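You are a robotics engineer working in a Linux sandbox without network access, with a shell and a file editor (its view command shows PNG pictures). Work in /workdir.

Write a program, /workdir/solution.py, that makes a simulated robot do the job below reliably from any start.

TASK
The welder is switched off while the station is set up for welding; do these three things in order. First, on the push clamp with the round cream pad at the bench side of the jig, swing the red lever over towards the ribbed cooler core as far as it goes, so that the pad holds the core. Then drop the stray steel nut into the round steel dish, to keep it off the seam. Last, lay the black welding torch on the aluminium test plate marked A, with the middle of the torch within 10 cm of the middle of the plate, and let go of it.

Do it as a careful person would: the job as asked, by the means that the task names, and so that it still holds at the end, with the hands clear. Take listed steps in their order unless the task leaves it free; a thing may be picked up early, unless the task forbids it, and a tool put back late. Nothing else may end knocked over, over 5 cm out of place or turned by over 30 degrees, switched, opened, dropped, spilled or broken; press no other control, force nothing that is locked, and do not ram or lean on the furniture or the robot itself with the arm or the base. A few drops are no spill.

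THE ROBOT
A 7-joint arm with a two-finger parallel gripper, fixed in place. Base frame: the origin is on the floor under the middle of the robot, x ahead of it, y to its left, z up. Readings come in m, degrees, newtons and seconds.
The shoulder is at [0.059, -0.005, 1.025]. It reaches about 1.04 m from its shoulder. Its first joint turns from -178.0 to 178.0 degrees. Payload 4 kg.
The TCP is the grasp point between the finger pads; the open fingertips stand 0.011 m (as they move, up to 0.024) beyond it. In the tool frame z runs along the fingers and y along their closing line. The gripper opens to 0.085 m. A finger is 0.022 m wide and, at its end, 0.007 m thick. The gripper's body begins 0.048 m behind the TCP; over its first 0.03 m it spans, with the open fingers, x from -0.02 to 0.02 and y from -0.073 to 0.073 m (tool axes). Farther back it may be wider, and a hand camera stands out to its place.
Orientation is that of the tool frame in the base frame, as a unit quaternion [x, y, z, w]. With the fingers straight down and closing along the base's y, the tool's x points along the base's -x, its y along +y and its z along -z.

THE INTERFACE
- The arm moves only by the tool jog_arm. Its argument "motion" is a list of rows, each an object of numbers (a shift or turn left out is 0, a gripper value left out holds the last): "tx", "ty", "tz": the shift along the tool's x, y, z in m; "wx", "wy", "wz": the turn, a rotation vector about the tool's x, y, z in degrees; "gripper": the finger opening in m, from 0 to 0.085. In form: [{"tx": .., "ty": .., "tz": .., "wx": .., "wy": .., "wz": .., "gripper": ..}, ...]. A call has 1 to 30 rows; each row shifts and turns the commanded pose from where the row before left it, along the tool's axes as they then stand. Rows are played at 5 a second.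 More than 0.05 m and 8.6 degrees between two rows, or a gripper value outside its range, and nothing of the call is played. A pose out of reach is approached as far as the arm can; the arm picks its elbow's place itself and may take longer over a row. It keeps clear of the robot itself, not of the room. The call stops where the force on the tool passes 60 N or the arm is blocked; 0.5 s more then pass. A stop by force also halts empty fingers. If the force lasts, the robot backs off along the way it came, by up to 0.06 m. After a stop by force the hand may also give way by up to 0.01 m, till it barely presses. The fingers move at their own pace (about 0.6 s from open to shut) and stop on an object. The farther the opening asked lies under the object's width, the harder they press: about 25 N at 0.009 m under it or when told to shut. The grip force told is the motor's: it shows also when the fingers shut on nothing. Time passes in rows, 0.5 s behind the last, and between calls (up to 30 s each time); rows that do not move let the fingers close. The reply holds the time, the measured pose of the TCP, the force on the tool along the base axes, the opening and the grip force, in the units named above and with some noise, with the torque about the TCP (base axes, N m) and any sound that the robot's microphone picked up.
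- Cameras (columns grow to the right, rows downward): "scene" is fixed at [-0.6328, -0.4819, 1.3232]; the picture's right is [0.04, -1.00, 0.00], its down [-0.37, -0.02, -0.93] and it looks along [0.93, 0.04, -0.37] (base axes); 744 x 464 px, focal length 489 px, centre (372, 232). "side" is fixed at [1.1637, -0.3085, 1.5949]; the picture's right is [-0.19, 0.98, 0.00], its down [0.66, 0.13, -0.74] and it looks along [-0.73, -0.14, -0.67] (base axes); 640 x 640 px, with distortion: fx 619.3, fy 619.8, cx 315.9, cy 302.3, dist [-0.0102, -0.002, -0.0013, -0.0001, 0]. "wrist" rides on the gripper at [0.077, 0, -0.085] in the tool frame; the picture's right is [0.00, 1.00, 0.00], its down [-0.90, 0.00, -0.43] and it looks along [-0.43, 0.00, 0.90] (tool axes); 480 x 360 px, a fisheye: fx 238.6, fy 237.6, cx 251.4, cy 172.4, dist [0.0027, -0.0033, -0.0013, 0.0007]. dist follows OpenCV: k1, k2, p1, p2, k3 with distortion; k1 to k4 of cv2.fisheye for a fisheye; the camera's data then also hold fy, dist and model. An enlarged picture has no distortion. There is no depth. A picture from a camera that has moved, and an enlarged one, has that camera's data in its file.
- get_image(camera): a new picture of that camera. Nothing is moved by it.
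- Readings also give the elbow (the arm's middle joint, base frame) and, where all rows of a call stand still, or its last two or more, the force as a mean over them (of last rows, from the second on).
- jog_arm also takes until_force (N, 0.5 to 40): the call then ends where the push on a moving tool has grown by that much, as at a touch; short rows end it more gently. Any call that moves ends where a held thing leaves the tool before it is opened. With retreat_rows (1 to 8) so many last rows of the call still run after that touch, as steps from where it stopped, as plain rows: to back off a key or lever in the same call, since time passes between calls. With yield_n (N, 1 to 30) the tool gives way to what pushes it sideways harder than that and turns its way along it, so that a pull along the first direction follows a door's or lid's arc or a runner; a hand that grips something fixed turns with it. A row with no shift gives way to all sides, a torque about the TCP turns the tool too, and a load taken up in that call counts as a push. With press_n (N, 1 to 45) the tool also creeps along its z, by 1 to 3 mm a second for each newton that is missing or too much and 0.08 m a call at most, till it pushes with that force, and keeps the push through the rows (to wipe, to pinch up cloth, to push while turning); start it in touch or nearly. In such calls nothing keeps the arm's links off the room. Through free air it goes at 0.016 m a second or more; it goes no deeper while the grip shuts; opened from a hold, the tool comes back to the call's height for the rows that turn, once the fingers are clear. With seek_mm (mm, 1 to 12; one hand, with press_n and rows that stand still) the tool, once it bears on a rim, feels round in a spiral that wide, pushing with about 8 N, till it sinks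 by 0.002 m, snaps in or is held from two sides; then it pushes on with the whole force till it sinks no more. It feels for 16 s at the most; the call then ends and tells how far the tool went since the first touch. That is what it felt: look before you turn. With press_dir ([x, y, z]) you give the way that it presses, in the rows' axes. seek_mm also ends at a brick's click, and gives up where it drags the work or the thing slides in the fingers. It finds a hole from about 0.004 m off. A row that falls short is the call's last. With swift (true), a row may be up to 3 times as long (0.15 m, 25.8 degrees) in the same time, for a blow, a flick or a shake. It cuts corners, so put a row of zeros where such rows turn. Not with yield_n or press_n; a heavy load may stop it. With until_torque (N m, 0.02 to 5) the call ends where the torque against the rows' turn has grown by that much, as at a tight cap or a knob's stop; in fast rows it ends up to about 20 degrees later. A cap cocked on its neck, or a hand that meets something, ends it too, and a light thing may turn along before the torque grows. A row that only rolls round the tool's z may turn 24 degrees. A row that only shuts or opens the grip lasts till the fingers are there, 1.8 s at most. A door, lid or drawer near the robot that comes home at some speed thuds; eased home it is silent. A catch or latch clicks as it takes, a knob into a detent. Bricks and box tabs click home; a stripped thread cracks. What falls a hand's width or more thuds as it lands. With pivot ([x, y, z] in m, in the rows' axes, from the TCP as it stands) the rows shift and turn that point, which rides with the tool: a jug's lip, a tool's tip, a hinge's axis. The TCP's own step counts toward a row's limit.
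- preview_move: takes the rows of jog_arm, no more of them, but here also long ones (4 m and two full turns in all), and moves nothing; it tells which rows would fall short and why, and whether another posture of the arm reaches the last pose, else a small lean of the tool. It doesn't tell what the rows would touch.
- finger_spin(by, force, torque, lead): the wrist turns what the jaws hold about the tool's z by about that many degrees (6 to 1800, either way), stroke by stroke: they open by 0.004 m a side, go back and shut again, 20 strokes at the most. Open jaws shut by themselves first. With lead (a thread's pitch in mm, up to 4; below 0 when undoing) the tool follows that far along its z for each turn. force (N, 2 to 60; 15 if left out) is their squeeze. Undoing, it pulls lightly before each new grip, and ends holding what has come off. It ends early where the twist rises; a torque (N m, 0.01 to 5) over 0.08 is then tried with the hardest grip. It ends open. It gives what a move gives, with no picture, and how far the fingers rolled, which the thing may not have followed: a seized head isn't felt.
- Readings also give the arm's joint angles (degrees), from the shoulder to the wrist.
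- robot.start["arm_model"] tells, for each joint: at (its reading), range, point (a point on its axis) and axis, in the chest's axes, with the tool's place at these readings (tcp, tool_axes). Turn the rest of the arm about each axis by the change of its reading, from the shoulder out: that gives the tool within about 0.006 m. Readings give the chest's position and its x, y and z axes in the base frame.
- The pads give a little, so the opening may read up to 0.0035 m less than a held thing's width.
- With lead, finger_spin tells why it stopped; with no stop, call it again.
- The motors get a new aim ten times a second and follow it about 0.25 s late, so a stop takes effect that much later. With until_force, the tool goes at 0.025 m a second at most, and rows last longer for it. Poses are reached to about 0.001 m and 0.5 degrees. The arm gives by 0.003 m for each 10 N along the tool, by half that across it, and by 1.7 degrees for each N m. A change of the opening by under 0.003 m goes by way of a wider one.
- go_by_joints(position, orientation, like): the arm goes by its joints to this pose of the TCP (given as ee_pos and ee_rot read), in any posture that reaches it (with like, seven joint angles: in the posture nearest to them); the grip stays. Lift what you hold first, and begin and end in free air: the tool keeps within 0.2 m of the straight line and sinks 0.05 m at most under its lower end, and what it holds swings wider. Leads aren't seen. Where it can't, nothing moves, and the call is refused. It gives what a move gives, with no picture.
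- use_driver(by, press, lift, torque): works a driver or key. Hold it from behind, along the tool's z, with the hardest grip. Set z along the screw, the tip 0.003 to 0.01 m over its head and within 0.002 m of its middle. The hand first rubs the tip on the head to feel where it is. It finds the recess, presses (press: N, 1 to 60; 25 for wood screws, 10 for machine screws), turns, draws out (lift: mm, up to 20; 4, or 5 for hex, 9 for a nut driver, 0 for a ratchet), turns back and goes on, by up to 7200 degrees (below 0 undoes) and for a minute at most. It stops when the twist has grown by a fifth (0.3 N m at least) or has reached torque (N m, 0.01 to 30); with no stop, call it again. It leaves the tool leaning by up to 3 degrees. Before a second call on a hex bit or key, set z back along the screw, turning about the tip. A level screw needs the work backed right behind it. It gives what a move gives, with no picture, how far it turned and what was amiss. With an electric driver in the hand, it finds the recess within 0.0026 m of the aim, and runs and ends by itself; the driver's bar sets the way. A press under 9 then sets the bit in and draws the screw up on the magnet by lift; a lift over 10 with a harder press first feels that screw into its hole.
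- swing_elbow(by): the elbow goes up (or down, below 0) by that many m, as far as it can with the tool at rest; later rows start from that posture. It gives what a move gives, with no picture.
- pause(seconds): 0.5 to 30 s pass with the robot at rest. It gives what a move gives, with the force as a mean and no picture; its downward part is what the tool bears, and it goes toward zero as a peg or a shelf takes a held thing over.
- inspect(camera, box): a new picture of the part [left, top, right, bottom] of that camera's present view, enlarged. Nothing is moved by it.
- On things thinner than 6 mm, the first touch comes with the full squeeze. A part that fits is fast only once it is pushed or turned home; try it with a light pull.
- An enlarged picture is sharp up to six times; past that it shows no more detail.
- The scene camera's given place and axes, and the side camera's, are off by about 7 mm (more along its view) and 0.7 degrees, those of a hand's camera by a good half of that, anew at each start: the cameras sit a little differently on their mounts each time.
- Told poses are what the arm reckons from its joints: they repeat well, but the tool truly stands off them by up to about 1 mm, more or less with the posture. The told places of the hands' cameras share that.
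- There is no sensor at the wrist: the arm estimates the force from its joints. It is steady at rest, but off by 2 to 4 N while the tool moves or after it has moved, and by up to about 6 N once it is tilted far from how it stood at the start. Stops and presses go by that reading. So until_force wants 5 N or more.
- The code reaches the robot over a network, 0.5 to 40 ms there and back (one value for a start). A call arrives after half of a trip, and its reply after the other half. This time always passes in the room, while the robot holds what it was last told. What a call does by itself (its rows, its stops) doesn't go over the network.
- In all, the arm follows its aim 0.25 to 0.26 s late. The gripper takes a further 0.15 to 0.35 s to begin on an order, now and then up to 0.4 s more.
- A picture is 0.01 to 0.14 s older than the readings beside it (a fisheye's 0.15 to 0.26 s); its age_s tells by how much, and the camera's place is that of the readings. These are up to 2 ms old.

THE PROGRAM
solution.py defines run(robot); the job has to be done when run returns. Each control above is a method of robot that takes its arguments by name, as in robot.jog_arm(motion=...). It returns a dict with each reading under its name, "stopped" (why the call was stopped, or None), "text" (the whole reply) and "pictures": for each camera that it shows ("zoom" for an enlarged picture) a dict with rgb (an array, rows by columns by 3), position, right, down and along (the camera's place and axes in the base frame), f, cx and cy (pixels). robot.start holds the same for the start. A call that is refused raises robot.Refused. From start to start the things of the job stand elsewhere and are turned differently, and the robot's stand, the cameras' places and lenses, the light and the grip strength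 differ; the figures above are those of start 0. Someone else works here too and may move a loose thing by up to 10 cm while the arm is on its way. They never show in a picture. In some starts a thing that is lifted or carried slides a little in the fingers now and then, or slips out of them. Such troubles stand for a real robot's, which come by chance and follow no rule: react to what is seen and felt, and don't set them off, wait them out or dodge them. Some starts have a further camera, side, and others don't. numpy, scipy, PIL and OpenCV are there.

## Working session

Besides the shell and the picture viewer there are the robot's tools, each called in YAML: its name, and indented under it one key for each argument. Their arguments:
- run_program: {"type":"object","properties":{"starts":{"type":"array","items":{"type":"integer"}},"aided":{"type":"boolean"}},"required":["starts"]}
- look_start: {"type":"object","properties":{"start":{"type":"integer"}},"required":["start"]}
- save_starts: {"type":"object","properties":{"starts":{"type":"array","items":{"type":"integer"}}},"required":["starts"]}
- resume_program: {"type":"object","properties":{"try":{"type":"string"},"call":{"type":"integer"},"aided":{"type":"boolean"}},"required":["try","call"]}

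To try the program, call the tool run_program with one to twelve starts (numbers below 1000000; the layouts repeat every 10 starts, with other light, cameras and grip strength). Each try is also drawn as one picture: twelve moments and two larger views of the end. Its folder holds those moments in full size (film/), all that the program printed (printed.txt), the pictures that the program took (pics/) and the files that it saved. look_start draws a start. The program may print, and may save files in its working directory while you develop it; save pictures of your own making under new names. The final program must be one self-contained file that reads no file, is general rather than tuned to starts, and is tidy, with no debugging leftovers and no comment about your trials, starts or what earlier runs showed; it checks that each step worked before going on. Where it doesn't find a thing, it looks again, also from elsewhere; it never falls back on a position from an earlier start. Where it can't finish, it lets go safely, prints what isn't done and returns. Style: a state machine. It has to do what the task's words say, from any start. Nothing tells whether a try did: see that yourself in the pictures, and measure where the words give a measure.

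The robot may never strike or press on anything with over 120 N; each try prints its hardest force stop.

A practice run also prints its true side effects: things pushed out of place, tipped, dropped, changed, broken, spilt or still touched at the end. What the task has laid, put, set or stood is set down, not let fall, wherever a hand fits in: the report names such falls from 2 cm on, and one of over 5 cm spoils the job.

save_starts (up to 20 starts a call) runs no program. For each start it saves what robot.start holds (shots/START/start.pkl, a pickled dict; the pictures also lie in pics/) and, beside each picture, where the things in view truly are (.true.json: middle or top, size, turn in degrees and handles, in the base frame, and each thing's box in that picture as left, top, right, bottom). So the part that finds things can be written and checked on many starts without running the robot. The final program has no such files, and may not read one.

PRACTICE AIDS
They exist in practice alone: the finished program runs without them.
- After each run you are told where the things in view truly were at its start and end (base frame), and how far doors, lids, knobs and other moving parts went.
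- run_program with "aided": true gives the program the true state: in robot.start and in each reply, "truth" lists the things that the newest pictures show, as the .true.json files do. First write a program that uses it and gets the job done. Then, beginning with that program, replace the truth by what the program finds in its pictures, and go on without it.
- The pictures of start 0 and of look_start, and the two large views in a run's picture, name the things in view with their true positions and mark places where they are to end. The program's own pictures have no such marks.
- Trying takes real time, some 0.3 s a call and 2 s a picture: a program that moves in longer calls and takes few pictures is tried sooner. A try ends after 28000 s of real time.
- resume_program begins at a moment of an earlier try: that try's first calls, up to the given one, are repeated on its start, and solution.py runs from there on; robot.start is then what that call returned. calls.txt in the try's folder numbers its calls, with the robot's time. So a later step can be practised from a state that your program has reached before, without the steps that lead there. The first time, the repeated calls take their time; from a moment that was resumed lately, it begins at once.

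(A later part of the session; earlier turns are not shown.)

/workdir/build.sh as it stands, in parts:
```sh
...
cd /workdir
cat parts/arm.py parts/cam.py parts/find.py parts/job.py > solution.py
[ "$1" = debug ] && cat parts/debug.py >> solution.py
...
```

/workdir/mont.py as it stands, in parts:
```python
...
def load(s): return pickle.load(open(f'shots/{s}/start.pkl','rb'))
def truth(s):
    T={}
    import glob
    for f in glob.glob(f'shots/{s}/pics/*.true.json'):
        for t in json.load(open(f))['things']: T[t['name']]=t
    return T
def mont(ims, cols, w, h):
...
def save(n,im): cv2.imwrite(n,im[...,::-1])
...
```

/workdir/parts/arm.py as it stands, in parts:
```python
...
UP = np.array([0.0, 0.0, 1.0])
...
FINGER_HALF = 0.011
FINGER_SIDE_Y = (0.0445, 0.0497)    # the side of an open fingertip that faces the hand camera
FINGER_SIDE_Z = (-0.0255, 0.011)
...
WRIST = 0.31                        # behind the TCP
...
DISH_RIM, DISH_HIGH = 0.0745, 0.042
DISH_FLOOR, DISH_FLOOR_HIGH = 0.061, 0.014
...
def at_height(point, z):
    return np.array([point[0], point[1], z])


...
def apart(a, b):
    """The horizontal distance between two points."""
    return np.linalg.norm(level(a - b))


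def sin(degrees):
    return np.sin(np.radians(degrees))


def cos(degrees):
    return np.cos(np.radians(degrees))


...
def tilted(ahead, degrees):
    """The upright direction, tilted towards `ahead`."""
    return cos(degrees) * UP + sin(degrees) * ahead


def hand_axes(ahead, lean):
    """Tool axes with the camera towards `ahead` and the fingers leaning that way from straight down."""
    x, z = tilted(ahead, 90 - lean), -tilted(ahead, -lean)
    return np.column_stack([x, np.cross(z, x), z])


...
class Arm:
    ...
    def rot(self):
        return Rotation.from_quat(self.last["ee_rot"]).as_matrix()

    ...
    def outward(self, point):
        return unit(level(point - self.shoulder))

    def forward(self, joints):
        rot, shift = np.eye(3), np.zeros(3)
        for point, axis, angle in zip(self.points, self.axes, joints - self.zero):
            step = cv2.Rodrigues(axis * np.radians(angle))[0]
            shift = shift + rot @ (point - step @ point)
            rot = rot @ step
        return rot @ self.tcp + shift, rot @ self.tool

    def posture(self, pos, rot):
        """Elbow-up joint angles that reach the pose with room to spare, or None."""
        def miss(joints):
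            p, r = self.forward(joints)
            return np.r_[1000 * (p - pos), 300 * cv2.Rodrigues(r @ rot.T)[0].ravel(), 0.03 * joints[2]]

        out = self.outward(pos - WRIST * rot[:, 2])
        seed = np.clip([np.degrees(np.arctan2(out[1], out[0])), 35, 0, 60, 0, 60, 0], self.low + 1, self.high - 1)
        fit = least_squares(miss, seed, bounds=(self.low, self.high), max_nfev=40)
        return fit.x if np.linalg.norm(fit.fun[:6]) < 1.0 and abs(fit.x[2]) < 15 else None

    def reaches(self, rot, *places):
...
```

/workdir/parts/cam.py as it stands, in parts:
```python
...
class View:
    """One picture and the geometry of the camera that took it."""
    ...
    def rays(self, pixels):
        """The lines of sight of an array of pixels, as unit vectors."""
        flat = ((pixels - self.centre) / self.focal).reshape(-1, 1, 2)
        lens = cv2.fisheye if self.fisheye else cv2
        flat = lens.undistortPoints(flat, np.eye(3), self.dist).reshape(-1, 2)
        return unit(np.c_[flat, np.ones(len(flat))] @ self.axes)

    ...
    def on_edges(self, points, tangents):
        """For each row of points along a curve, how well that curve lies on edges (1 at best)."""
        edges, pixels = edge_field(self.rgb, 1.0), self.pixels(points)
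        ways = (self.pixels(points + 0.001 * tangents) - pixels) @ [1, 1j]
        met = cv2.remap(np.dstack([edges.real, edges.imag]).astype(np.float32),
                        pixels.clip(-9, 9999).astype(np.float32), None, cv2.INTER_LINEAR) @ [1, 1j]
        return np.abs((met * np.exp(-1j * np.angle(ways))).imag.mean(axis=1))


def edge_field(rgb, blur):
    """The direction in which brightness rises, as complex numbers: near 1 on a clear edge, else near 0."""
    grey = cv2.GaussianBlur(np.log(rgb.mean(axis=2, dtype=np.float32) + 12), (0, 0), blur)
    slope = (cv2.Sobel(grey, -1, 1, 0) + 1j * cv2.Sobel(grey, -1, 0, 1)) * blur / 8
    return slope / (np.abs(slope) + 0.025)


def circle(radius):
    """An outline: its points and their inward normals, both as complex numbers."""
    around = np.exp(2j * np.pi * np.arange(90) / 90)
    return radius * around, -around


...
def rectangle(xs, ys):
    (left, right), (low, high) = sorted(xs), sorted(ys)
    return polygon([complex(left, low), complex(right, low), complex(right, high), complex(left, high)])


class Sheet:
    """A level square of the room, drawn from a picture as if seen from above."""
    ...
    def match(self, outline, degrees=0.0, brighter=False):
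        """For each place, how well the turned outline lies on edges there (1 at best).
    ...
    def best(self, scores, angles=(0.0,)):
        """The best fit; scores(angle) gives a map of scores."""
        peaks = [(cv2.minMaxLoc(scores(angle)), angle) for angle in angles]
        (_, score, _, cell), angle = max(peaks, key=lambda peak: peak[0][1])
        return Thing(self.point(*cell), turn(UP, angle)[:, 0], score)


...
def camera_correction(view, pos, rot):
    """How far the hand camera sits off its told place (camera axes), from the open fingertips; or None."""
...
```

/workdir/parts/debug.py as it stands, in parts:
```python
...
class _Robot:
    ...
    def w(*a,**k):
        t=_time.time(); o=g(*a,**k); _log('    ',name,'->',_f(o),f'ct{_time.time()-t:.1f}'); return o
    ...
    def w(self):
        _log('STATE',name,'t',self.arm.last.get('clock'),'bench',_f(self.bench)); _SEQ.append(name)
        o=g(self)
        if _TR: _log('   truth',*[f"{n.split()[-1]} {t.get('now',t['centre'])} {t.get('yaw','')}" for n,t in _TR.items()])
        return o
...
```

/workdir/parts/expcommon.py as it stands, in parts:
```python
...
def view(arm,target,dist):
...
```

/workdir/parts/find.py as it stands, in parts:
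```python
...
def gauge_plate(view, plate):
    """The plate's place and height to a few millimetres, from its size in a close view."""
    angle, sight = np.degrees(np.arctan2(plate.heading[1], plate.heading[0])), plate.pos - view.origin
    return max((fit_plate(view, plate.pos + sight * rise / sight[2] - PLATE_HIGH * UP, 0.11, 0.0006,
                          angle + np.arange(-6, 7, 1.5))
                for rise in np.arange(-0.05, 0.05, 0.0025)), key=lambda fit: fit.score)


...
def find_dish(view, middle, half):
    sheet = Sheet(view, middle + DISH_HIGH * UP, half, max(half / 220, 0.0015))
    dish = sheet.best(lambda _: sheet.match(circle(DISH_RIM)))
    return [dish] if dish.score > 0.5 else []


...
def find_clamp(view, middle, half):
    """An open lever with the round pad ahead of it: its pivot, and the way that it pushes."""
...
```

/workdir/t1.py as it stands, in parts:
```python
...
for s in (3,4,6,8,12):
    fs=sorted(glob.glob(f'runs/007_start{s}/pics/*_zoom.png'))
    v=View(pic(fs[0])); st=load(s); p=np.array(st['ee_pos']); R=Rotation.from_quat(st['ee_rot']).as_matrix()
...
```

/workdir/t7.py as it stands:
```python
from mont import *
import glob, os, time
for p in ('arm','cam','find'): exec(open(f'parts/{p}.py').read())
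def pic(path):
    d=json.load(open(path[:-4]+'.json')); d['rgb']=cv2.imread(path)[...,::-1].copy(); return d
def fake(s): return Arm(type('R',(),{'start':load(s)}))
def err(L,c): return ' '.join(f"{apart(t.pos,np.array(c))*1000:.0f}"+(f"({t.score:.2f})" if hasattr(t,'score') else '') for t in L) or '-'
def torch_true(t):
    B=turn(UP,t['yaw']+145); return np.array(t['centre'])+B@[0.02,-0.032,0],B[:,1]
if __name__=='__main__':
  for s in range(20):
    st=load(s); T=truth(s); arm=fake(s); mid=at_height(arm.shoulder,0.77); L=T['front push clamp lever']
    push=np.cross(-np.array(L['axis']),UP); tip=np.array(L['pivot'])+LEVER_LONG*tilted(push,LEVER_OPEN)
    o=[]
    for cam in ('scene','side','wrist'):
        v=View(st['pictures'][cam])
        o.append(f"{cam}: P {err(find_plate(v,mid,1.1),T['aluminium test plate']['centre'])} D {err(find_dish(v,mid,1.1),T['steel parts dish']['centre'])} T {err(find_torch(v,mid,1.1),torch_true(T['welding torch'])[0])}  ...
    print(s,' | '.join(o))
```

```bash
cd /workdir && ls runs/008_start2 && cut -c1-230 runs/008_start2/log.txt | grep -v "inspect\|get_image"
```

```text
calls.txt
film
film.png
log.txt
pics
printed.txt
solution.py
STATE survey t 0.0 bench 0.775
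      #1 jog_a t 1.1 p [0.2011, 0.3181, 1.1648] F [-0.3, -0.1, -0.1] w 0.0851 q [66, 5, 0, 80, 0, 96, 114]  rt0.8
     find_plate_at_any_height -> [([0.4388,0.0816,0.8208] [0.0,1.0,0.0] 0.932)] ct4.6
      #3 go_by t 12.3 p [0.4041, 0.0733, 1.1499] F [-0.2, 1.0, 0.6] w 0.0851 q [19, 2, 7, 86, 0, 89, 1]  rt6.8
     camera_correction -> None ct1.3
     find_plate_at_any_height -> [([0.4308,0.0316,0.7868] [0.0,1.0,0.0] 0.892)] ct1.0
     camera_correction -> None ct1.2
     gauge_plate -> ([0.4294,0.0291,0.7718] [0.0,1.0,0.0] 0.936) ct5.4
     is_marked -> True ct0.0
   truth lever 72.0  nut [0.43, 0.03, 0.78] -90.0 dish [0.247, 0.381, 0.791] -80.0 torch [0.562, 0.149, 0.788] -145.0 plate [0.43, 0.03, 0.773] -90.0 trigger -0.0 
STATE seek_clamp t 16.6 bench 0.766
     find_levers -> [([0.6724,0.389,1.0725] None -0.726) ([0.9644,-0.0586,1.0725] None -0.906)] ct0.0
      #11 go_by t 25.9 p [0.5544, 0.3141, 1.2706] F [-1.1, -1.0, -1.1] w 0.0851 q [28, 21, -9, 47, 4, 84, -2]  rt2.2
     camera_correction -> [0.0014,-0.001,-0.0025] ct1.1
     find_levers -> [] ct0.0
      #15 go_by t 31.6 p [0.7542, -0.0452, 1.1935] F [-0.1, 0.1, 0.7] w 0.0851 q [-13, 20, -13, 79, 11, 28, -8]  rt2.2
     find_levers -> [] ct0.0
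     find_levers -> [([0.677,0.4038,1.0725] None -0.737)] ct0.0
      #19 go_by t 36.4 p [0.5595, 0.3271, 1.2711] F [-0.8, -0.8, 0.5] w 0.0851 q [31, 22, -4, 44, 2, 85, -1]  rt3.2
     find_levers -> [([0.536,0.5863,1.0725] None -0.231)] ct0.0
     find_levers -> [] ct0.0
     find_clamp -> [] ct0.0
      #24 go_by t 43.0 p [0.3461, 0.4938, 1.1938] F [-0.1, -2.5, 0.4] w 0.0851 q [82, 11, 2, 90, 53, 55, -77]  rt3.5
     find_levers -> [] ct0.0
     find_levers -> [([0.6969,0.389,1.0725] None -0.366)] ct0.0
      #29 go_by t 49.8 p [0.5171, 0.2783, 1.1928] F [0.0, -2.1, -0.2] w 0.0851 q [27, -3, -4, 106, -2, 23, 2]  rt4.4
     find_levers -> [([0.6935,0.399,1.0725] None -0.011)] ct0.0
     find_levers -> [([0.692,0.3978,1.0725] None -0.002)] ct0.0
     find_clamp -> [([0.7344,0.3971,0.9338] [0.9998,-0.0175,0.0] 0.558)] ct0.7
   truth lever 72.0  nut [0.43, 0.03, 0.78] -90.0 dish [0.247, 0.381, 0.791] -80.0 torch [0.562, 0.149, 0.788] -145.0 plate [0.43, 0.03, 0.773] -90.0 trigger -0.0  link 36.2  bar 116.2  lever 70.0  lever -0.0  hose [0.882, -0.252,
STATE push_lever t 51.8 bench 0.766
      #34 go_by t 57.0 p [0.6237, 0.3988, 1.0601] F [0.6, -2.4, -0.5] w 0.0851 q [50, 33, 1, 75, 44, 49, -73]  rt3.5
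      #35 jog_a t 59.1 p [0.6235, 0.3987, 1.0603] F [-0.2, -2.5, -1.0] w 0.0106 q [50, 33, 1, 75, 44, 49, -73]  rt2.3
      #36 jog_a t 66.4 p [0.7559, 0.3976, 1.0612] F [-0.2, -1.6, 0.7] w 0.0106 q [39, 48, -2, 47, 37, 54, -55]  rt7.0
      #37 jog_a t 68.0 p [0.7767, 0.3961, 1.0525] F [-1.0, -1.6, 0.5] w 0.0106 q [38, 51, -3, 43, 36, 55, -53]  rt1.8
      #38 jog_a t 73.0 p [0.803, 0.3992, 1.0342] F [-4.8, -3.9, 1.9] w 0.0109 q [37, 56, -3, 34, 35, 57, -50] stopped in row 23: the force on the tool changed by as much as was asked; the commanded pose now lies on the row's line,
      #39 jog_a t 75.5 p [0.7347, 0.3995, 1.105] F [0.2, -2.6, -0.3] w 0.0106 q [40, 45, -2, 45, 36, 59, -53]  rt2.2
      #40 jog_a t 77.3 p [0.7341, 0.3997, 1.1041] F [-0.1, -1.9, 0.4] w 0.0851 q [41, 45, -2, 46, 36, 59, -53]  rt1.1
   truth lever -0.0  nut [0.43, 0.03, 0.78] -90.0 dish [0.247, 0.381, 0.791] -80.0 torch [0.562, 0.149, 0.788] -145.0 plate [0.43, 0.03, 0.773] -90.0 trigger -0.0  link -0.0  bar 116.2  lever 70.0  lever -0.0  hose [0.882, -0.252,
STATE check_lever t 77.3 bench 0.766
      #41 go_by t 83.5 p [0.6724, 0.231, 1.1958] F [-1.2, -0.9, 0.2] w 0.0851 q [5, 25, -3, 64, -33, 63, 54]  rt4.3
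     lever_angle -> 50.913 ct0.0
   truth lever -0.0  nut [0.43, 0.03, 0.78] -90.0 dish [0.247, 0.381, 0.791] -80.0 torch [0.562, 0.149, 0.788] -145.0 plate [0.43, 0.03, 0.773] -90.0 trigger -0.0  link -0.0  bar 116.2  lever 70.0  lever -0.0  hose [0.882, -0.252,
STATE seek_dish t 84.5 bench 0.766
     find_dish -> [([0.2349,0.3751,0.8078] [1.0,0.0,0.0] 0.716)] ct0.0
      #45 go_by t 88.0 p [0.208, 0.3179, 1.0907] F [-0.3, 0.2, 0.7] w 0.0851 q [55, -1, -10, 100, 0, 72, 0]  rt2.4
     find_dish -> [([0.2499,0.3871,0.8078] [1.0,0.0,0.0] 0.810)] ct0.0
   truth lever -0.0  nut [0.43, 0.03, 0.78] -90.0 dish [0.247, 0.381, 0.791] -80.0 torch [0.562, 0.149, 0.788] -145.0 plate [0.43, 0.03, 0.773] -90.0 trigger -0.0  link -0.0  bar 116.2  lever 70.0  lever -0.0  hose [0.882, -0.252,
STATE seek_nut t 89.0 bench 0.766
      #48 go_by t 92.1 p [0.3945, 0.0256, 1.0946] F [-0.9, 0.7, 0.4] w 0.0851 q [23, 0, 19, 98, 0, 78, 0]  rt2.3
     find_plate -> [([0.4314,0.0291,0.7718] [-0.0349,0.9994,0.0] 0.923)] ct0.2
      #51 go_by t 95.0 p [0.3931, 0.0257, 1.0602] F [0.0, -0.1, 0.9] w 0.0851 q [22, 1, 18, 104, 0, 72, 0]  rt1.1
     find_nut -> [([0.4307,0.0286,0.7793] [0.866,0.5,0.0] 0.698)] ct0.2
   truth lever -0.0  nut [0.43, 0.03, 0.78] -90.0 dish [0.247, 0.381, 0.791] -80.0 torch [0.562, 0.149, 0.788] -145.0 plate [0.43, 0.03, 0.773] -90.0 trigger -0.0  link -0.0  bar 116.2  lever 70.0  lever -0.0  hose [0.882, -0.252,
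STATE grip_nut t 96.0 bench 0.766
      #54 go_by t 98.6 p [0.4305, 0.0289, 0.8647] F [-0.7, -0.3, 0.8] w 0.0851 q [4, 23, 0, 116, 0, 41, 26]  rt1.5
     find_nut -> [([0.4294,0.0293,0.7793] [0.866,0.5,0.0] 0.779)] ct0.1
      #57 jog_a t 101.4 p [0.4307, 0.0288, 0.8652] F [-0.5, -0.2, 0.7] w 0.0403 q [4, 23, 0, 116, 0, 41, 26]  rt1.0
      #58 jog_a t 104.1 p [0.4286, 0.0285, 0.8112] F [0.9, -0.9, 0.3] w 0.0403 q [4, 30, 0, 119, 0, 31, 26]  rt1.8
      #59 jog_a t 106.5 p [0.43, 0.029, 0.7982] F [-0.6, -0.5, 1.1] w 0.0403 q [4, 32, 0, 120, 0, 29, 26] stopped in row 9: the force on the tool changed by as much as was asked; the commanded pose now lies on the row's line, as f
      #60 jog_a t 107.2 p [0.4298, 0.0291, 0.8004] F [-0.1, -0.6, -0.8] w 0.0403 q [4, 31, 0, 120, 0, 29, 26]  rt0.9
      #61 jog_a t 108.9 p [0.4299, 0.0295, 0.8006] F [-1.0, -1.2, -0.3] w 0.0158 q [5, 31, 0, 120, 0, 29, 26]  rt1.8
   truth lever -0.0  nut [0.43, 0.029, 0.78] -90.0 dish [0.247, 0.381, 0.791] -80.0 torch [0.562, 0.149, 0.788] -145.0 plate [0.43, 0.03, 0.773] -90.0 trigger -0.0  link -0.0  bar 116.2  lever 70.0  lever -0.0  hose [0.882, -0.252
STATE carry_nut t 108.9 bench 0.766
      #62 jog_a t 114.0 p [0.248, 0.3831, 0.8549] F [-0.6, -0.9, 0.2] w 0.0158 q [56, 26, -10, 116, 8, 29, -8]  rt7.2
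     find_dish -> [] ct0.0
     find_dish -> [] ct0.0
     find_dish -> [([0.2399,0.3851,0.8078] [1.0,0.0,0.0] 0.530)] ct0.0
   truth lever -0.0  nut [0.249, 0.386, 0.836] -56.0 dish [0.247, 0.381, 0.791] -80.0 torch [0.562, 0.149, 0.788] -145.0 plate [0.43, 0.03, 0.773] -90.0 trigger -0.0  link -0.0  bar 116.2  lever 70.0  lever -0.0  hose [0.882, -0.2
STATE carry_nut t 115.0 bench 0.766
      #67 jog_a t 116.1 p [0.2387, 0.3806, 0.8542] F [0.0, -0.4, -1.0] w 0.0158 q [58, 25, -9, 118, 10, 28, -9]  rt1.5
     find_dish -> [([0.2459,0.3851,0.8078] [1.0,0.0,0.0] 0.507)] ct0.0
   truth lever -0.0  nut [0.24, 0.384, 0.835] -55.0 dish [0.247, 0.381, 0.791] -80.0 torch [0.562, 0.149, 0.788] -145.0 plate [0.43, 0.03, 0.773] -90.0 trigger -0.0  link -0.0  bar 116.2  lever 70.0  lever -0.0  hose [0.882, -0.25
STATE drop_nut t 117.1 bench 0.766
      #70 jog_a t 119.7 p [0.2435, 0.3821, 0.8149] F [-0.7, -1.5, 0.9] w 0.0158 q [59, 30, -7, 119, 11, 21, -10]  rt3.2
      #71 jog_a t 121.3 p [0.2436, 0.382, 0.8148] F [-1.0, -1.7, 1.3] w 0.0403 q [59, 30, -7, 119, 11, 21, -10]  rt1.9
      #72 jog_a t 123.1 p [0.2435, 0.3809, 0.9251] F [-2.4, -0.2, -0.7] w 0.0403 q [54, 18, -12, 111, 6, 41, -5]  rt1.7
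      #73 jog_a t 125.0 p [0.2436, 0.381, 0.9249] F [-1.5, -0.5, 0.0] w 0.0851 q [54, 18, -12, 111, 6, 42, -5]  rt1.2
   truth lever -0.0  nut [0.245, 0.385, 0.788] -55.0 dish [0.247, 0.381, 0.791] -80.0 torch [0.562, 0.149, 0.788] -145.0 plate [0.43, 0.03, 0.773] -90.0 trigger -0.0  link -0.0  bar 116.2  lever 70.0  lever -0.0  hose [0.882, -0.2
STATE check_nut t 125.0 bench 0.766
      #74 go_by t 127.2 p [0.2182, 0.3274, 1.0905] F [-0.8, 0.7, -0.4] w 0.0851 q [57, 1, -8, 98, 0, 72, 0]  rt1.4
     find_dish -> [([0.2504,0.3866,0.8078] [1.0,0.0,0.0] 0.800)] ct0.0
      #77 go_by t 129.5 p [0.2226, 0.3294, 1.064] F [-1.0, 0.0, 1.5] w 0.0851 q [56, 2, -8, 102, 0, 67, 0]  rt0.9
     find_nut -> [([0.2472,0.3866,0.7873] [0.9945,0.1045,0.0] 0.717)] ct0.3
   truth lever -0.0  nut [0.245, 0.385, 0.788] -55.0 dish [0.247, 0.381, 0.791] -80.0 torch [0.562, 0.149, 0.788] -145.0 plate [0.43, 0.03, 0.773] -90.0 trigger -0.0  link -0.0  bar 116.2  lever 70.0  lever -0.0  hose [0.882, -0.2
STATE seek_torch t 130.5 bench 0.766
      #80 go_by t 133.7 p [0.3969, 0.0256, 1.0945] F [-0.8, 0.5, -0.3] w 0.0851 q [24, 0, 20, 98, 0, 78, 0]  rt2.7
     find_plate -> [([0.4314,0.0291,0.7718] [-0.0349,0.9994,0.0] 0.925)] ct0.2
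     find_torch -> [([0.5692,0.1119,0.7878] [0.0181,0.9998,0.0] [-0.9998,0.0181,0.0])] ct0.4
      #84 go_by t 137.0 p [0.508, 0.0979, 1.09] F [-1.0, -1.5, 0.0] w 0.0851 q [12, 14, 0, 83, 0, 74, 0]  rt1.4
     find_torch -> [([0.582,0.1164,0.7878] [-0.0061,1.0,0.0] [-1.0,-0.0061,0.0])] ct0.3
   truth lever -0.0  nut [0.245, 0.385, 0.788] -55.0 dish [0.247, 0.381, 0.791] -80.0 torch [0.562, 0.149, 0.788] -145.0 plate [0.43, 0.03, 0.773] -90.0 trigger -0.0  link -0.0  bar 116.2  lever 70.0  lever -0.0  hose [0.882, -0.2
STATE grip_torch t 138.0 bench 0.766
      #87 go_by t 143.0 p [0.5824, 0.0723, 0.9149] F [0.2, -0.3, 1.3] w 0.0851 q [1, 36, -11, 81, 7, 64, 77]  rt3.0
     torch_shift -> [-0.0024,0.0016,0.0] ct0.0
      #90 jog_a t 145.0 p [0.5801, 0.0736, 0.8699] F [-1.0, 0.4, 0.6] w 0.0851 q [2, 39, -11, 85, 8, 57, 76]  rt0.6
      #91 jog_a t 148.7 p [0.5794, 0.074, 0.7944] F [-0.2, -0.4, 0.6] w 0.0851 q [2, 46, -10, 88, 10, 47, 75]  rt2.7
      #92 jog_a t 151.1 p [0.5802, 0.0743, 0.7953] F [1.0, -1.1, 2.7] w 0.0419 q [2, 46, -10, 88, 10, 47, 75]  rt2.7
   truth lever -0.0  nut [0.245, 0.385, 0.788] -55.0 dish [0.247, 0.381, 0.791] -80.0 torch [0.561, 0.149, 0.788] -145.0 plate [0.43, 0.03, 0.773] -90.0 trigger -0.0  link -0.0  bar 116.2  lever 70.0  lever -0.0  hose [0.882, -0.2
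STATE lay_torch t 151.1 bench 0.766
      #93 jog_a t 152.9 p [0.5802, 0.074, 0.8148] F [-2.2, 0.2, -8.1] w 0.0419 q [1, 44, -11, 87, 9, 50, 75]  rt4.0
      #94 jog_a t 157.2 p [0.4197, -0.0159, 0.8145] F [0.5, 0.2, -7.5] w 0.0419 q [-10, 29, -9, 120, 9, 31, 84]  rt8.2
      #95 jog_a t 159.3 p [0.4198, -0.0158, 0.8052] F [-0.4, -0.3, -6.5] w 0.0419 q [-10, 30, -9, 121, 9, 30, 84] stopped in row 8: the force on the tool changed by as much as was asked; the commanded pose now lies on the row's li
      #96 jog_a t 161.0 p [0.4199, -0.0154, 0.8052] F [-0.1, 0.4, -0.9] w 0.0805 q [-9, 30, -9, 121, 9, 29, 83]  rt2.5
      #97 jog_a t 162.9 p [0.4205, -0.0154, 0.9358] F [-0.4, -0.4, 0.1] w 0.0805 q [-13, 16, -13, 111, 5, 54, 88]  rt1.1
      #98 jog_a t 164.4 p [0.4205, -0.0154, 0.9357] F [-0.7, 0.1, 0.3] w 0.0851 q [-13, 16, -13, 111, 5, 54, 88]  rt0.8
   truth lever -0.0  nut [0.245, 0.385, 0.788] -55.0 dish [0.247, 0.381, 0.791] -80.0 torch [0.399, 0.059, 0.794] -144.0 plate [0.43, 0.03, 0.773] -90.0 trigger -0.0  link -0.0  bar 116.2  lever 70.0  lever -0.0  hose [0.882, -0.2
STATE check_torch t 164.4 bench 0.766
      #99 go_by t 169.6 p [0.3966, 0.0264, 1.0946] F [0.1, -1.1, -0.3] w 0.0851 q [-2, 1, -6, 97, 0, 78, 0]  rt2.9
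     find_plate -> [([0.4314,0.0291,0.7718] [0.0349,0.9994,0.0] 0.753)] ct0.3
      #102 go_by t 171.7 p [0.3842, 0.0251, 1.0948] F [-0.7, 0.8, 0.0] w 0.0851 q [-2, -1, -6, 99, 0, 78, 0]  rt0.9
     find_torch -> [([0.4191,0.027,0.7878] [-0.0289,0.9996,0.0] [-0.9996,-0.0289,0.0])] ct0.3
   truth lever -0.0  nut [0.245, 0.385, 0.788] -55.0 dish [0.247, 0.381, 0.791] -80.0 torch [0.399, 0.059, 0.794] -144.0 plate [0.43, 0.03, 0.773] -90.0 trigger -0.0  link -0.0  bar 116.2  lever 70.0  lever -0.0  hose [0.882, -0.2
```

View /workdir/runs/008_start2/film.png

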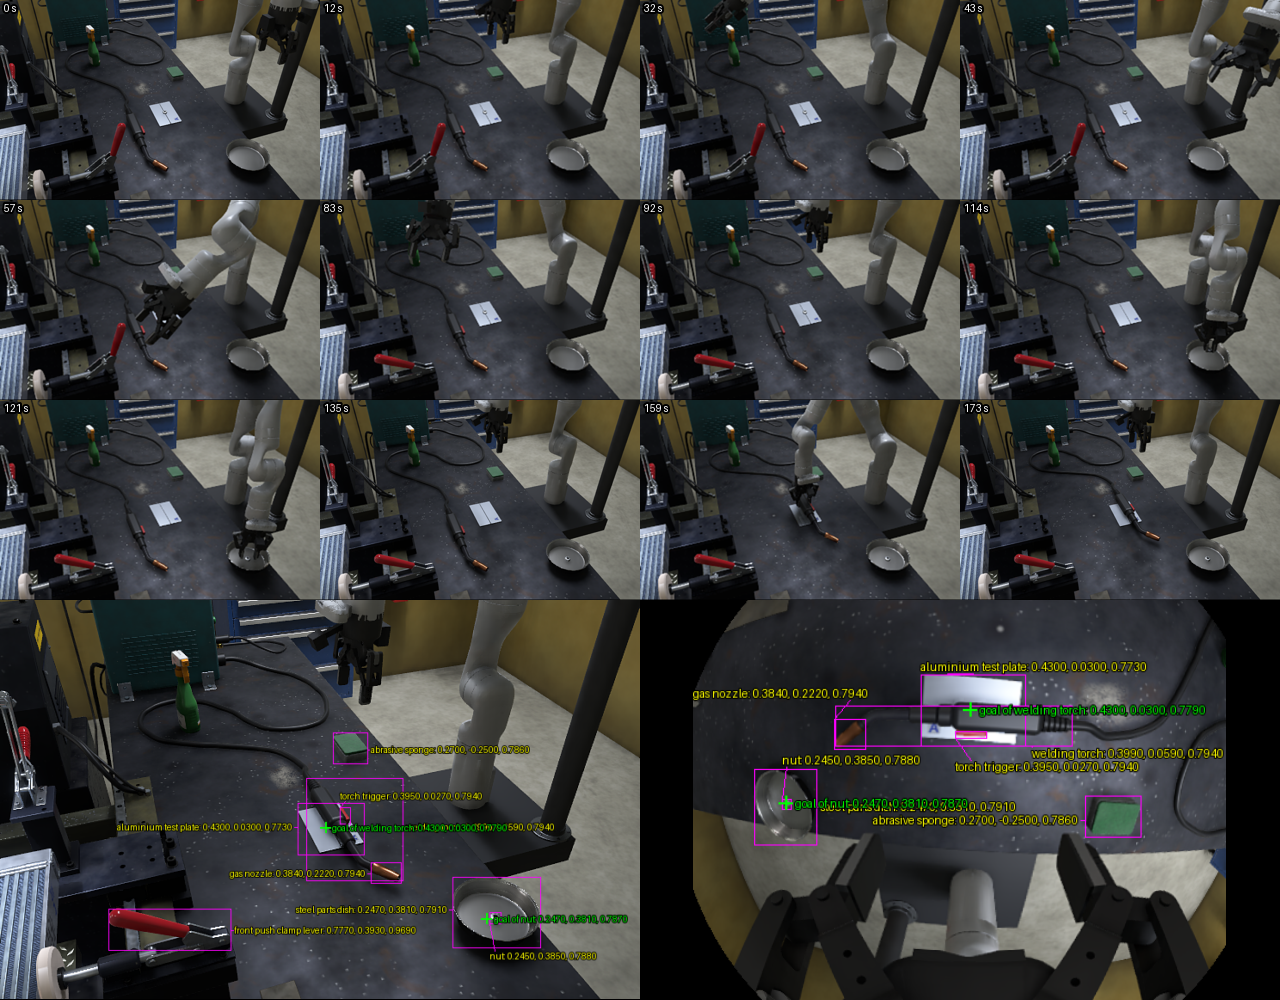

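```bash
cd /workdir; ls runs/008_start2/pics | grep png | tr '\n' ' '; python -c "
from t7 import *
F=sorted(glob.glob('runs/008_start2/pics/*.png'))[3:]
save('v/a.png',mont([(os.path.basename(f)[:5],pic(f)['rgb']) for f in F],8,240,220))
"
```

```text
000_scene.png 000_side.png 000_wrist.png 002_scene.png 006_zoom.png 007_zoom.png 009_zoom.png 010_zoom.png 012_scene.png 015_zoom.png 016_wrist.png 020_wrist.png 021_side.png 025_wrist.png 027_zoom.png 031_wrist.png 033_wrist.png 037_wrist.png 039_zoom.png 053_zoom.png 054_scene.png 057_zoom.png 061_zoom.png 064_zoom.png 068_zoom.png 078_wrist.png 079_scene.png 080_side.png 083_wrist.png 092_zoom.png 095_zoom.png 098_zoom.png 099_scene.png 102_zoom.png 106_zoom.png 121_zoom.png 124_zoom.png 
```

View /workdir/v/a.png

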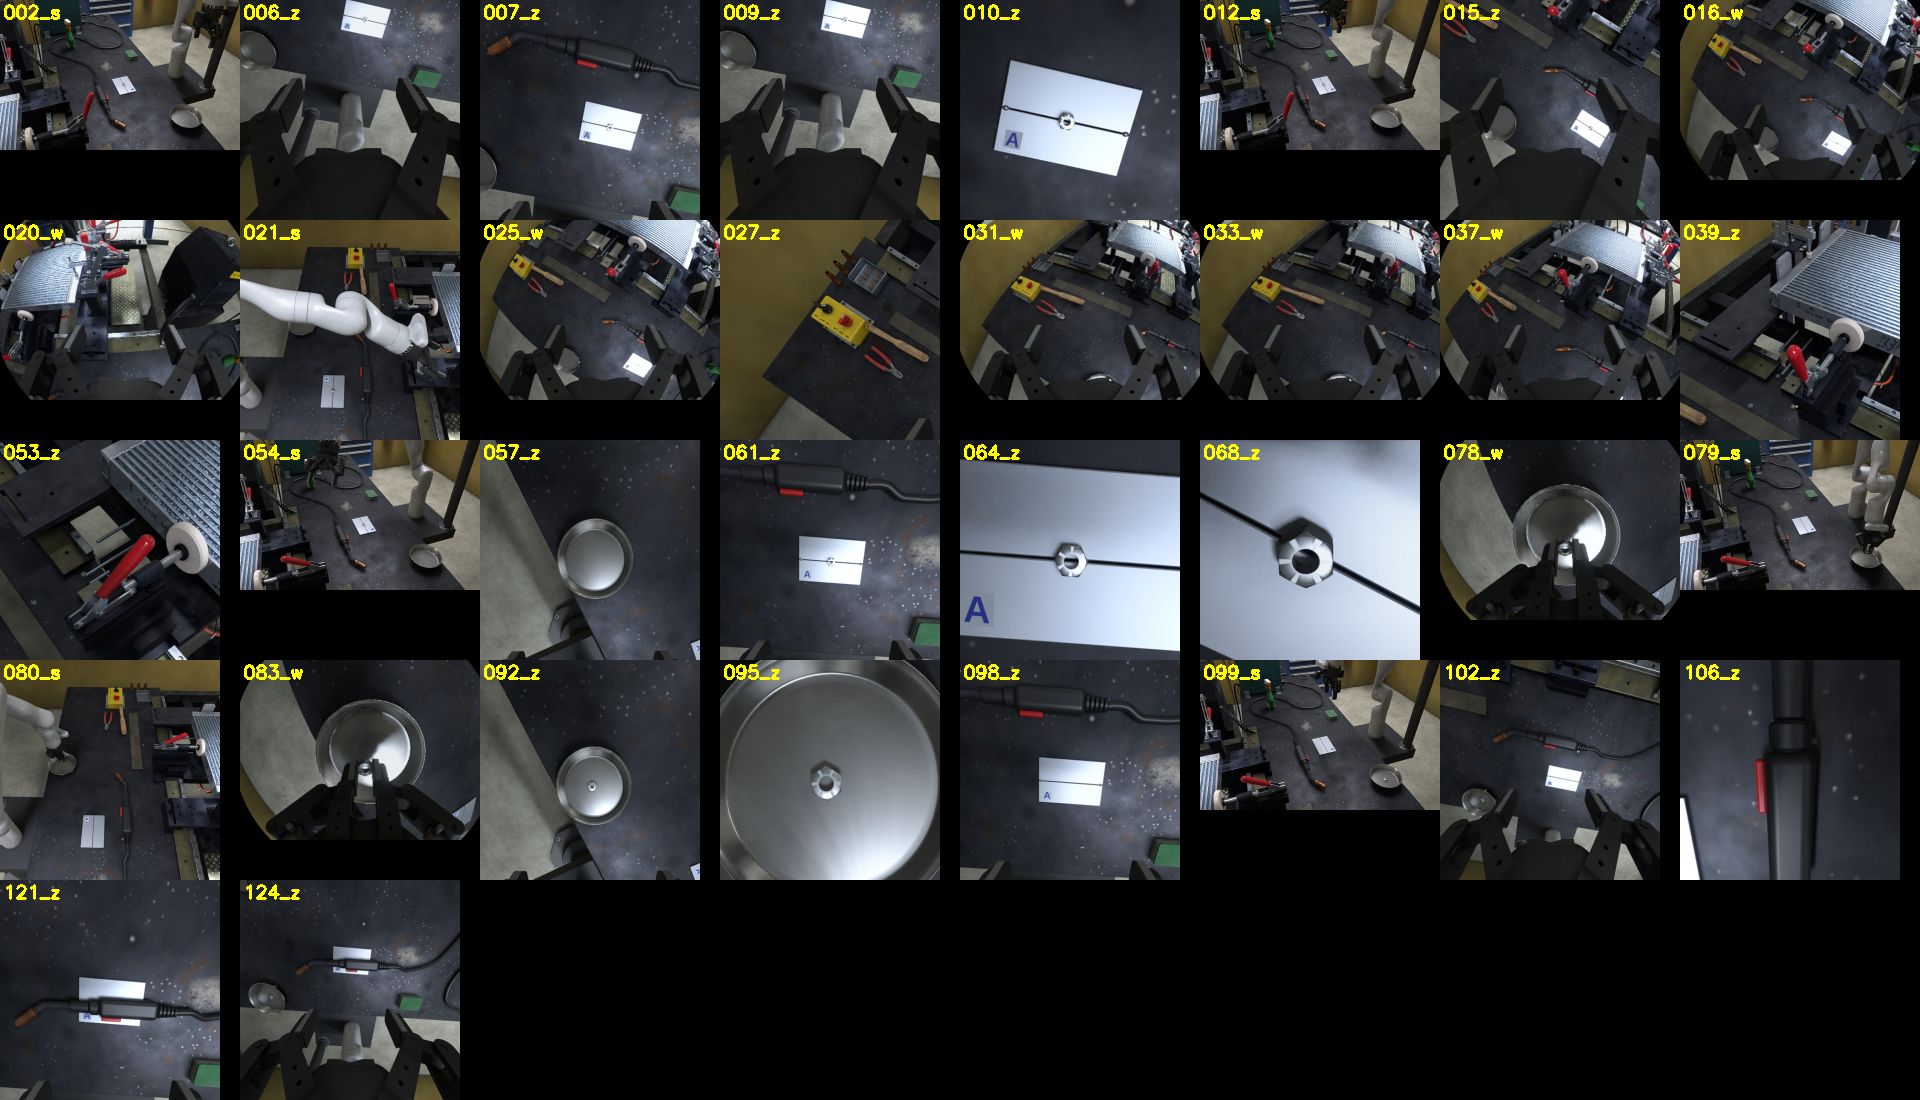

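```bash
cd /workdir && cat > t8.py <<'EOF'
from t7 import *
def met(view, points, tangents):
    edges, pixels = edge_field(view.rgb, 1.0), view.pixels(points)
    ways = (view.pixels(points + 0.001 * tangents) - pixels) @ [1, 1j]
    m = cv2.remap(np.dstack([edges.real, edges.imag]).astype(np.float32), pixels.clip(-9, 9999).astype(np.float32), None, cv2.INTER_LINEAR) @ [1, 1j]
    return m*np.exp(-1j*np.angle(ways))
MODES={'signed':lambda m:np.abs(m.imag.mean(1)),'absimag':lambda m:np.abs(m.imag).mean(1),'sq':lambda m:(-(m**2).real/(np.abs(m)+1e-6)).mean(1),
 'side':lambda m:np.abs(m.imag.reshape(len(m),-1,12).mean(2)).mean(1)}
def cc(view,pos,rot,f):
    sides = [rectangle(side * np.array(FINGER_SIDE_Y), FINGER_SIDE_Z) for side in (-1, 1)]
    flat, inward = (np.concatenate(part) for part in zip(*sides))
    points = pos + np.c_[np.full(len(flat), FINGER_HALF), flat.real, flat.imag] @ rot.T
    tangents = np.c_[np.zeros(len(flat)), inward.imag, -inward.real] @ rot.T
    shift = np.zeros(3)
    for step, count in ((0.0007, 14), (0.00015, 6)):
        tries = shift + step * np.mgrid[(slice(-count, count + 1),) * 3].reshape(3, -1).T * [1, 1, 2.5]
        scores = f(met(view,points - (tries @ view.axes)[:, None], tangents)); shift = tries[scores.argmax()]
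    return scores.max(),shift
def pose(v):
    st=load(0); w=View(st['pictures']['wrist']); R0=Rotation.from_quat(st['ee_rot']).as_matrix()
    R=v.axes.T@(w.axes@R0); return v.origin-R@np.array([0.077,0,-0.085]),R
if __name__=='__main__':
  F=[f'runs/008_start2/pics/{n}_zoom.png' for n in('006','015')]
  for s in (3,4,6,8,12): F+=sorted(glob.glob(f'runs/007_start{s}/pics/*_zoom.png'))[:2]
  for f in F:
    v=View(pic(f)); p,R=pose(v)
    print(f[5:17],' | '.join(f"{n} {sc:.2f} {np.round(sh*1000,1)}" for n,fn in MODES.items() for sc,sh in [cc(v,p,R,fn)]))
  c=np.array([.247,.381,0])
  for n in ('078_wrist','083_wrist','057_zoom'):
    v=View(pic(f'runs/008_start2/pics/{n}.png'),[0.0014,-0.001,-0.0025])
    for z in (0.766,0.77):
      for p in (0.001,0.0015,0.0025):
        S=Sheet(v,c+[0,0,z+DISH_HIGH],0.22,p); S2=Sheet(v,c+[0,0,z+DISH_FLOOR_HIGH],0.22,p)
        a=S.match(circle(DISH_RIM)); b=S2.match(circle(DISH_FLOOR))
        print(n,z,p,[(round(t.score,2),round(apart(t.pos,c),3)) for m in (a,b,(a+b)/2) for t in [S.best(lambda _:m)]])
EOF
python t8.py | sed 's/np.float64//g'
```

```text
008_start2/p signed 0.52 [ 0.7  0.2 -1.8] | absimag 0.77 [ 0.8 -1.2 -0.7] | sq 0.72 [ 1.  -0.6 -2.1] | side 0.70 [ 0.8 -1.2 -0.4]
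008_start2/p signed 0.81 [ 0.8 -0.6 -2.1] | absimag 0.81 [ 0.8 -0.6 -2.1] | sq 0.78 [ 1.  -0.4 -1.8] | side 0.81 [ 0.8 -0.6 -2.1]
007_start3/p signed 0.78 [-0.6 -2.6 -7.8] | absimag 0.78 [-0.6 -2.6 -7.8] | sq 0.72 [-0.6 -2.6 -7.8] | side 0.78 [-0.6 -2.6 -7.8]
007_start3/p signed 0.79 [-0.6 -2.6 -7.8] | absimag 0.81 [-0.6 -2.6 -7. ] | sq 0.73 [-0.7 -2.6 -7.4] | side 0.79 [-0.6 -2.6 -7.8]
007_start4/p signed 0.69 [ 1.7 -2.5 -6.2] | absimag 0.71 [ 1.6 -2.9 -5.6] | sq 0.61 [ 1.7 -2.8 -6. ] | side 0.70 [ 1.6 -2.8 -5.6]
007_start4/p signed 0.84 [ 1.6 -2.  -8. ] | absimag 0.84 [ 1.6 -2.  -8.1] | sq 0.80 [ 1.4 -1.8 -8. ] | side 0.84 [ 1.6 -2.  -8. ]
007_start6/p signed 0.73 [-1.6 -1.8 10.1] | absimag 0.75 [-1.6 -1.8 10.5] | sq 0.65 [-1.4 -1.8 10.1] | side 0.74 [-1.6 -1.8 10.5]
007_start6/p signed 0.82 [-1.6 -1.2  8. ] | absimag 0.84 [-1.4 -1.2  8.4] | sq 0.77 [-1.4 -1.1  7.6] | side 0.82 [-1.6 -1.2  8. ]
007_start8/p signed 0.78 [-1.7  3.8 -3.5] | absimag 0.78 [-1.7  3.8 -3.6] | sq 0.73 [-1.6  3.8 -3.5] | side 0.78 [-1.7  3.8 -3.5]
007_start8/p signed 0.80 [-1.7  3.8 -3.5] | absimag 0.83 [-1.7  3.4 -2.5] | sq 0.74 [-1.7  4.  -3.6] | side 0.82 [-1.7  3.4 -2.1]
007_start12/ signed 0.71 [ 0.  -3.9  2.5] | absimag 0.72 [ 0.2 -4.   2.5] | sq 0.65 [ 0.2 -4.   2.1] | side 0.71 [ 0.  -3.9  2.5]
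007_start12/ signed 0.79 [ 0.  -3.9  1.4] | absimag 0.83 [ 0.  -3.9  1.8] | sq 0.73 [ 0.  -3.9  1.8] | side 0.79 [ 0.  -3.9  1.4]
078_wrist 0.766 0.001 [(0.47, (0.003)), (0.52, (0.003)), (0.47, (0.004))]
078_wrist 0.766 0.0015 [(0.47, (0.005)), (0.49, (0.003)), (0.46, (0.003))]
078_wrist 0.766 0.0025 [(0.41, (0.006)), (0.43, (0.007)), (0.41, (0.006))]
078_wrist 0.77 0.001 [(0.54, (0.003)), (0.56, (0.004)), (0.53, (0.003))]
078_wrist 0.77 0.0015 [(0.5, (0.002)), (0.53, (0.005)), (0.5, (0.005))]
078_wrist 0.77 0.0025 [(0.44, (0.003)), (0.46, (0.009)), (0.41, (0.005))]
083_wrist 0.766 0.001 [(0.51, (0.003)), (0.54, (0.003)), (0.48, (0.003))]
083_wrist 0.766 0.0015 [(0.49, (0.003)), (0.52, (0.003)), (0.47, (0.003))]
083_wrist 0.766 0.0025 [(0.45, (0.006)), (0.47, (0.005)), (0.43, (0.005))]
083_wrist 0.77 0.001 [(0.62, (0.002)), (0.54, (0.003)), (0.56, (0.003))]
083_wrist 0.77 0.0015 [(0.58, (0.002)), (0.52, (0.005)), (0.53, (0.003))]
083_wrist 0.77 0.0025 [(0.51, (0.003)), (0.48, (0.005)), (0.48, (0.005))]
057_zoom 0.766 0.001 [(0.78, (0.006)), (0.69, (0.003)), (0.7, (0.005))]
057_zoom 0.766 0.0015 [(0.81, (0.007)), (0.75, (0.003)), (0.75, (0.003))]
057_zoom 0.766 0.0025 [(0.78, (0.006)), (0.75, (0.003)), (0.72, (0.006))]
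057_zoom 0.77 0.001 [(0.83, (0.002)), (0.74, (0.002)), (0.79, (0.002))]
057_zoom 0.77 0.0015 [(0.83, (0.002)), (0.76, (0.003)), (0.79, (0.003))]
057_zoom 0.77 0.0025 [(0.75, (0.003)), (0.74, (0.003)), (0.75, (0.003))]
```

```bash
cd /workdir && python - <<'EOF'
def sub(f,a,b):
    s=open(f).read(); assert s.count(a)==1,(f,a,s.count(a)); open(f,'w').write(s.replace(a,b))
sub('parts/arm.py','''        def miss(joints):
            p, r = self.forward(joints)
            return np.r_[1000 * (p - pos), 300 * cv2.Rodrigues(r @ rot.T)[0].ravel(), 0.03 * joints[2]]

        out = self.outward(pos - WRIST * rot[:, 2])
        seed = np.clip([np.degrees(np.arctan2(out[1], out[0])), 35, 0, 60, 0, 60, 0], self.low + 1, self.high - 1)
        fit = least_squares(miss, seed, bounds=(self.low, self.high), max_nfev=40)
        return fit.x if np.linalg.norm(fit.fun[:6]) < 1.0 and abs(fit.x[2]) < 15 else None
''','''        def miss(joints):
            p, r = self.forward(joints)
            return np.r_[1000 * (p - pos), 300 * cv2.Rodrigues(r @ rot.T)[0].ravel(), 10 * joints[2]]

        seed = [bearing(pos - WRIST * rot[:, 2] - self.shoulder), 35, 0, 60, 0, 60, 0]
        fit = least_squares(miss, np.clip(seed, self.low + 1, self.high - 1), bounds=(self.low, self.high), max_nfev=60)
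        return fit.x if np.linalg.norm(fit.fun) < 1.0 else None
''')
sub('parts/arm.py','''def sin(degrees):''','''def bearing(v):
    return np.degrees(np.arctan2(v[1], v[0]))


def sin(degrees):''')
sub('parts/find.py',"np.degrees(np.arctan2(plate.heading[1], plate.heading[0]))","bearing(plate.heading)")
sub('parts/cam.py',"return np.abs((met * np.exp(-1j * np.angle(ways))).imag.mean(axis=1))","return np.mean(-np.abs(met) * np.cos(2 * (np.angle(met) - np.angle(ways))), axis=1)")
sub('parts/find.py','''    sheet = Sheet(view, middle + DISH_HIGH * UP, half, max(half / 220, 0.0015))
    dish = sheet.best(lambda _: sheet.match(circle(DISH_RIM)))
    return [dish] if dish.score > 0.5 else []''','''    """The rim's circle with the floor's circle under it."""
    rim, floor = (Sheet(view, middle + high * UP, half, max(half / 260, 0.0012)) for high in (DISH_HIGH, DISH_FLOOR_HIGH))
    dish = rim.best(lambda _: 0.6 * rim.match(circle(DISH_RIM)) + 0.4 * floor.match(circle(DISH_FLOOR)))
    return [dish] if dish.score > 0.4 else []''')
EOF
cat > t9.py <<'EOF'
from t7 import *
for s in range(20):
    st=load(s); T=truth(s); arm=fake(s); mid=at_height(arm.shoulder,0.77)
    print(s,[err(find_dish(View(st['pictures'][cam]),*((mid,1.1) if cam!='wrist' else (at_height(arm.pos,.77),0.6))),T['steel parts dish']['centre']) for cam in ('scene','side','wrist')],end=' ')
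    if s%2: print()
# false levels of the dish in close views
for f in sorted(glob.glob('runs/008_start2/pics/*.png')):
    v=View(pic(f))
    if 'scene' in f or 'side' in f or v.axes[2][2]>-0.5: continue
    r=v.rays(v.size/2-[0,40])[0]; m=v.origin+r*(0.77-v.origin[2])/r[2]
    rim, floor = (Sheet(v, m + high * UP, .24, 0.0012) for high in (DISH_HIGH, DISH_FLOOR_HIGH))
    d = rim.best(lambda _: 0.6 * rim.match(circle(DISH_RIM)) + 0.4 * floor.match(circle(DISH_FLOOR)))
    print(os.path.basename(f)[:5],round(d.score,2),round(apart(d.pos,np.array([.247,.381,0])),2),end=' | ')
print()
import t8
for s in (3,4,6,8,12):
    Z=sorted(glob.glob(f'runs/007_start{s}/pics/*_zoom.png')); v=View(pic(Z[1])); sh=camera_correction(v,*t8.pose(v))
    piv=np.array(truth(s)['front push clamp lever']['pivot'])
    for z in Z[2:4]:
        print(s,[(((c.pos-piv)*1000).round(1).tolist(),round(bearing(c.heading),1),round(c.score,2)) for c in find_clamp(View(pic(z),sh),at_height(piv,.77),0.1)],end=' ')
    print()
arm=fake(2); t=time.time()
for sl in range(20,60,5):
    p=np.array([.6724,.389,1.0725]); a=arm.outward(p); R=hand_axes(a,sl+9); q=arm.posture(p+.33*tilted(a,-sl)-R@[.077,0,-.085],R); print(sl,None if q is None else q.round())
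print(time.time()-t)
EOF
python t9.py | sed 's/np.float64//g'
```

```text
0 ['-', '13(0.77)', '3(0.49)'] 1 ['9(0.69)', '3(0.75)', '7(0.58)'] 
2 ['14(0.66)', '10(0.65)', '2(0.72)'] 3 ['12(0.50)', '18(0.72)', '10(0.41)'] 
4 ['31(0.63)', '5(0.72)', '13(0.71)'] 5 ['22(0.46)', '7(0.72)', '5(0.71)'] 
6 ['17(0.62)', '15(0.75)', '8(0.67)'] 7 ['7(0.67)', '7(0.60)', '11(0.72)'] 
8 ['-', '5(0.77)', '12(0.57)'] 9 ['14(0.66)', '14(0.64)', '4(0.64)'] 
10 ['-', '6(0.60)', '1(0.59)'] 11 ['6(0.46)', '11(0.70)', '6(0.76)'] 
12 ['-', '14(0.56)', '5(0.71)'] 13 ['21(0.65)', '7(0.46)', '-'] 
14 ['8(0.43)', '5(0.73)', '6(0.65)'] 15 ['26(0.62)', '17(0.66)', '6(0.70)'] 
16 ['13(0.63)', '7(0.81)', '-'] 17 ['-', '20(0.80)', '8(0.77)'] 
18 ['61(0.53)', '1(0.72)', '6(0.83)'] 19 ['4(0.65)', '8(0.72)', '4(0.78)'] 
000_w 0.73 0.0 | 006_z 0.22 0.44 | 007_z 0.19 0.39 | 009_z 0.22 0.44 | 010_z 0.17 0.39 | 015_z 0.34 0.01 | 016_w 0.24 0.63 | 020_w 0.29 0.85 | 025_w 0.25 0.63 | 027_z 0.25 0.61 | 031_w 0.27 0.62 | 033_w 0.27 0.63 | 037_w 0.31 0.71 | 039_z 0.28 0.71 | 053_z 0.34 0.71 | 057_z 0.81 0.0 | 061_z 0.19 0.63 | 064_z 0.1 0.41 | 068_z 0.08 0.38 | 078_w 0.49 0.0 | 083_w 0.52 0.0 | 092_z 0.81 0.0 | 095_z 0.3 0.0 | 098_z 0.19 0.63 | 102_z 0.19 0.51 | 106_z 0.16 0.43 | 121_z 0.19 0.24 | 124_z 0.19 0.24 | 
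3 [([11.7, 0.3, 0.0], (-0.5), (0.53))] 3 [([1.0, 3.3, 0.0], (0.0), (0.61))] 
4 [([7.5, 0.0, 0.0], (0.0), (0.59))] 4 [([5.1, 1.0, 0.0], (-0.5), (0.62))] 
6 [([10.2, 0.9, 0.0], (0.0), (0.55))] 6 [([2.0, 3.0, 0.0], (-0.5), (0.61))] 
8 [([6.0, 2.0, 0.0], (0.0), (0.54))] 8 [([3.3, 6.1, 0.0], (-0.5), (0.58))] 
12 [([4.7, 0.0, 0.0], (-0.5), (0.51))] 12 [([2.1, 0.5, 0.0], (-0.5), (0.62))] 
20 [32. 20.  0. 47. -0. 84.  0.]
25 [32. 13. -0. 63. -0. 71.  0.]
30 [32.  7. -0. 76. -0. 59.  0.]
35 [32.  1. -0. 88. -0. 47.  0.]
40 [32. -3. -0. 98. -0. 35.  0.]
45 None
50 None
55 None
0.11285662651062012
```

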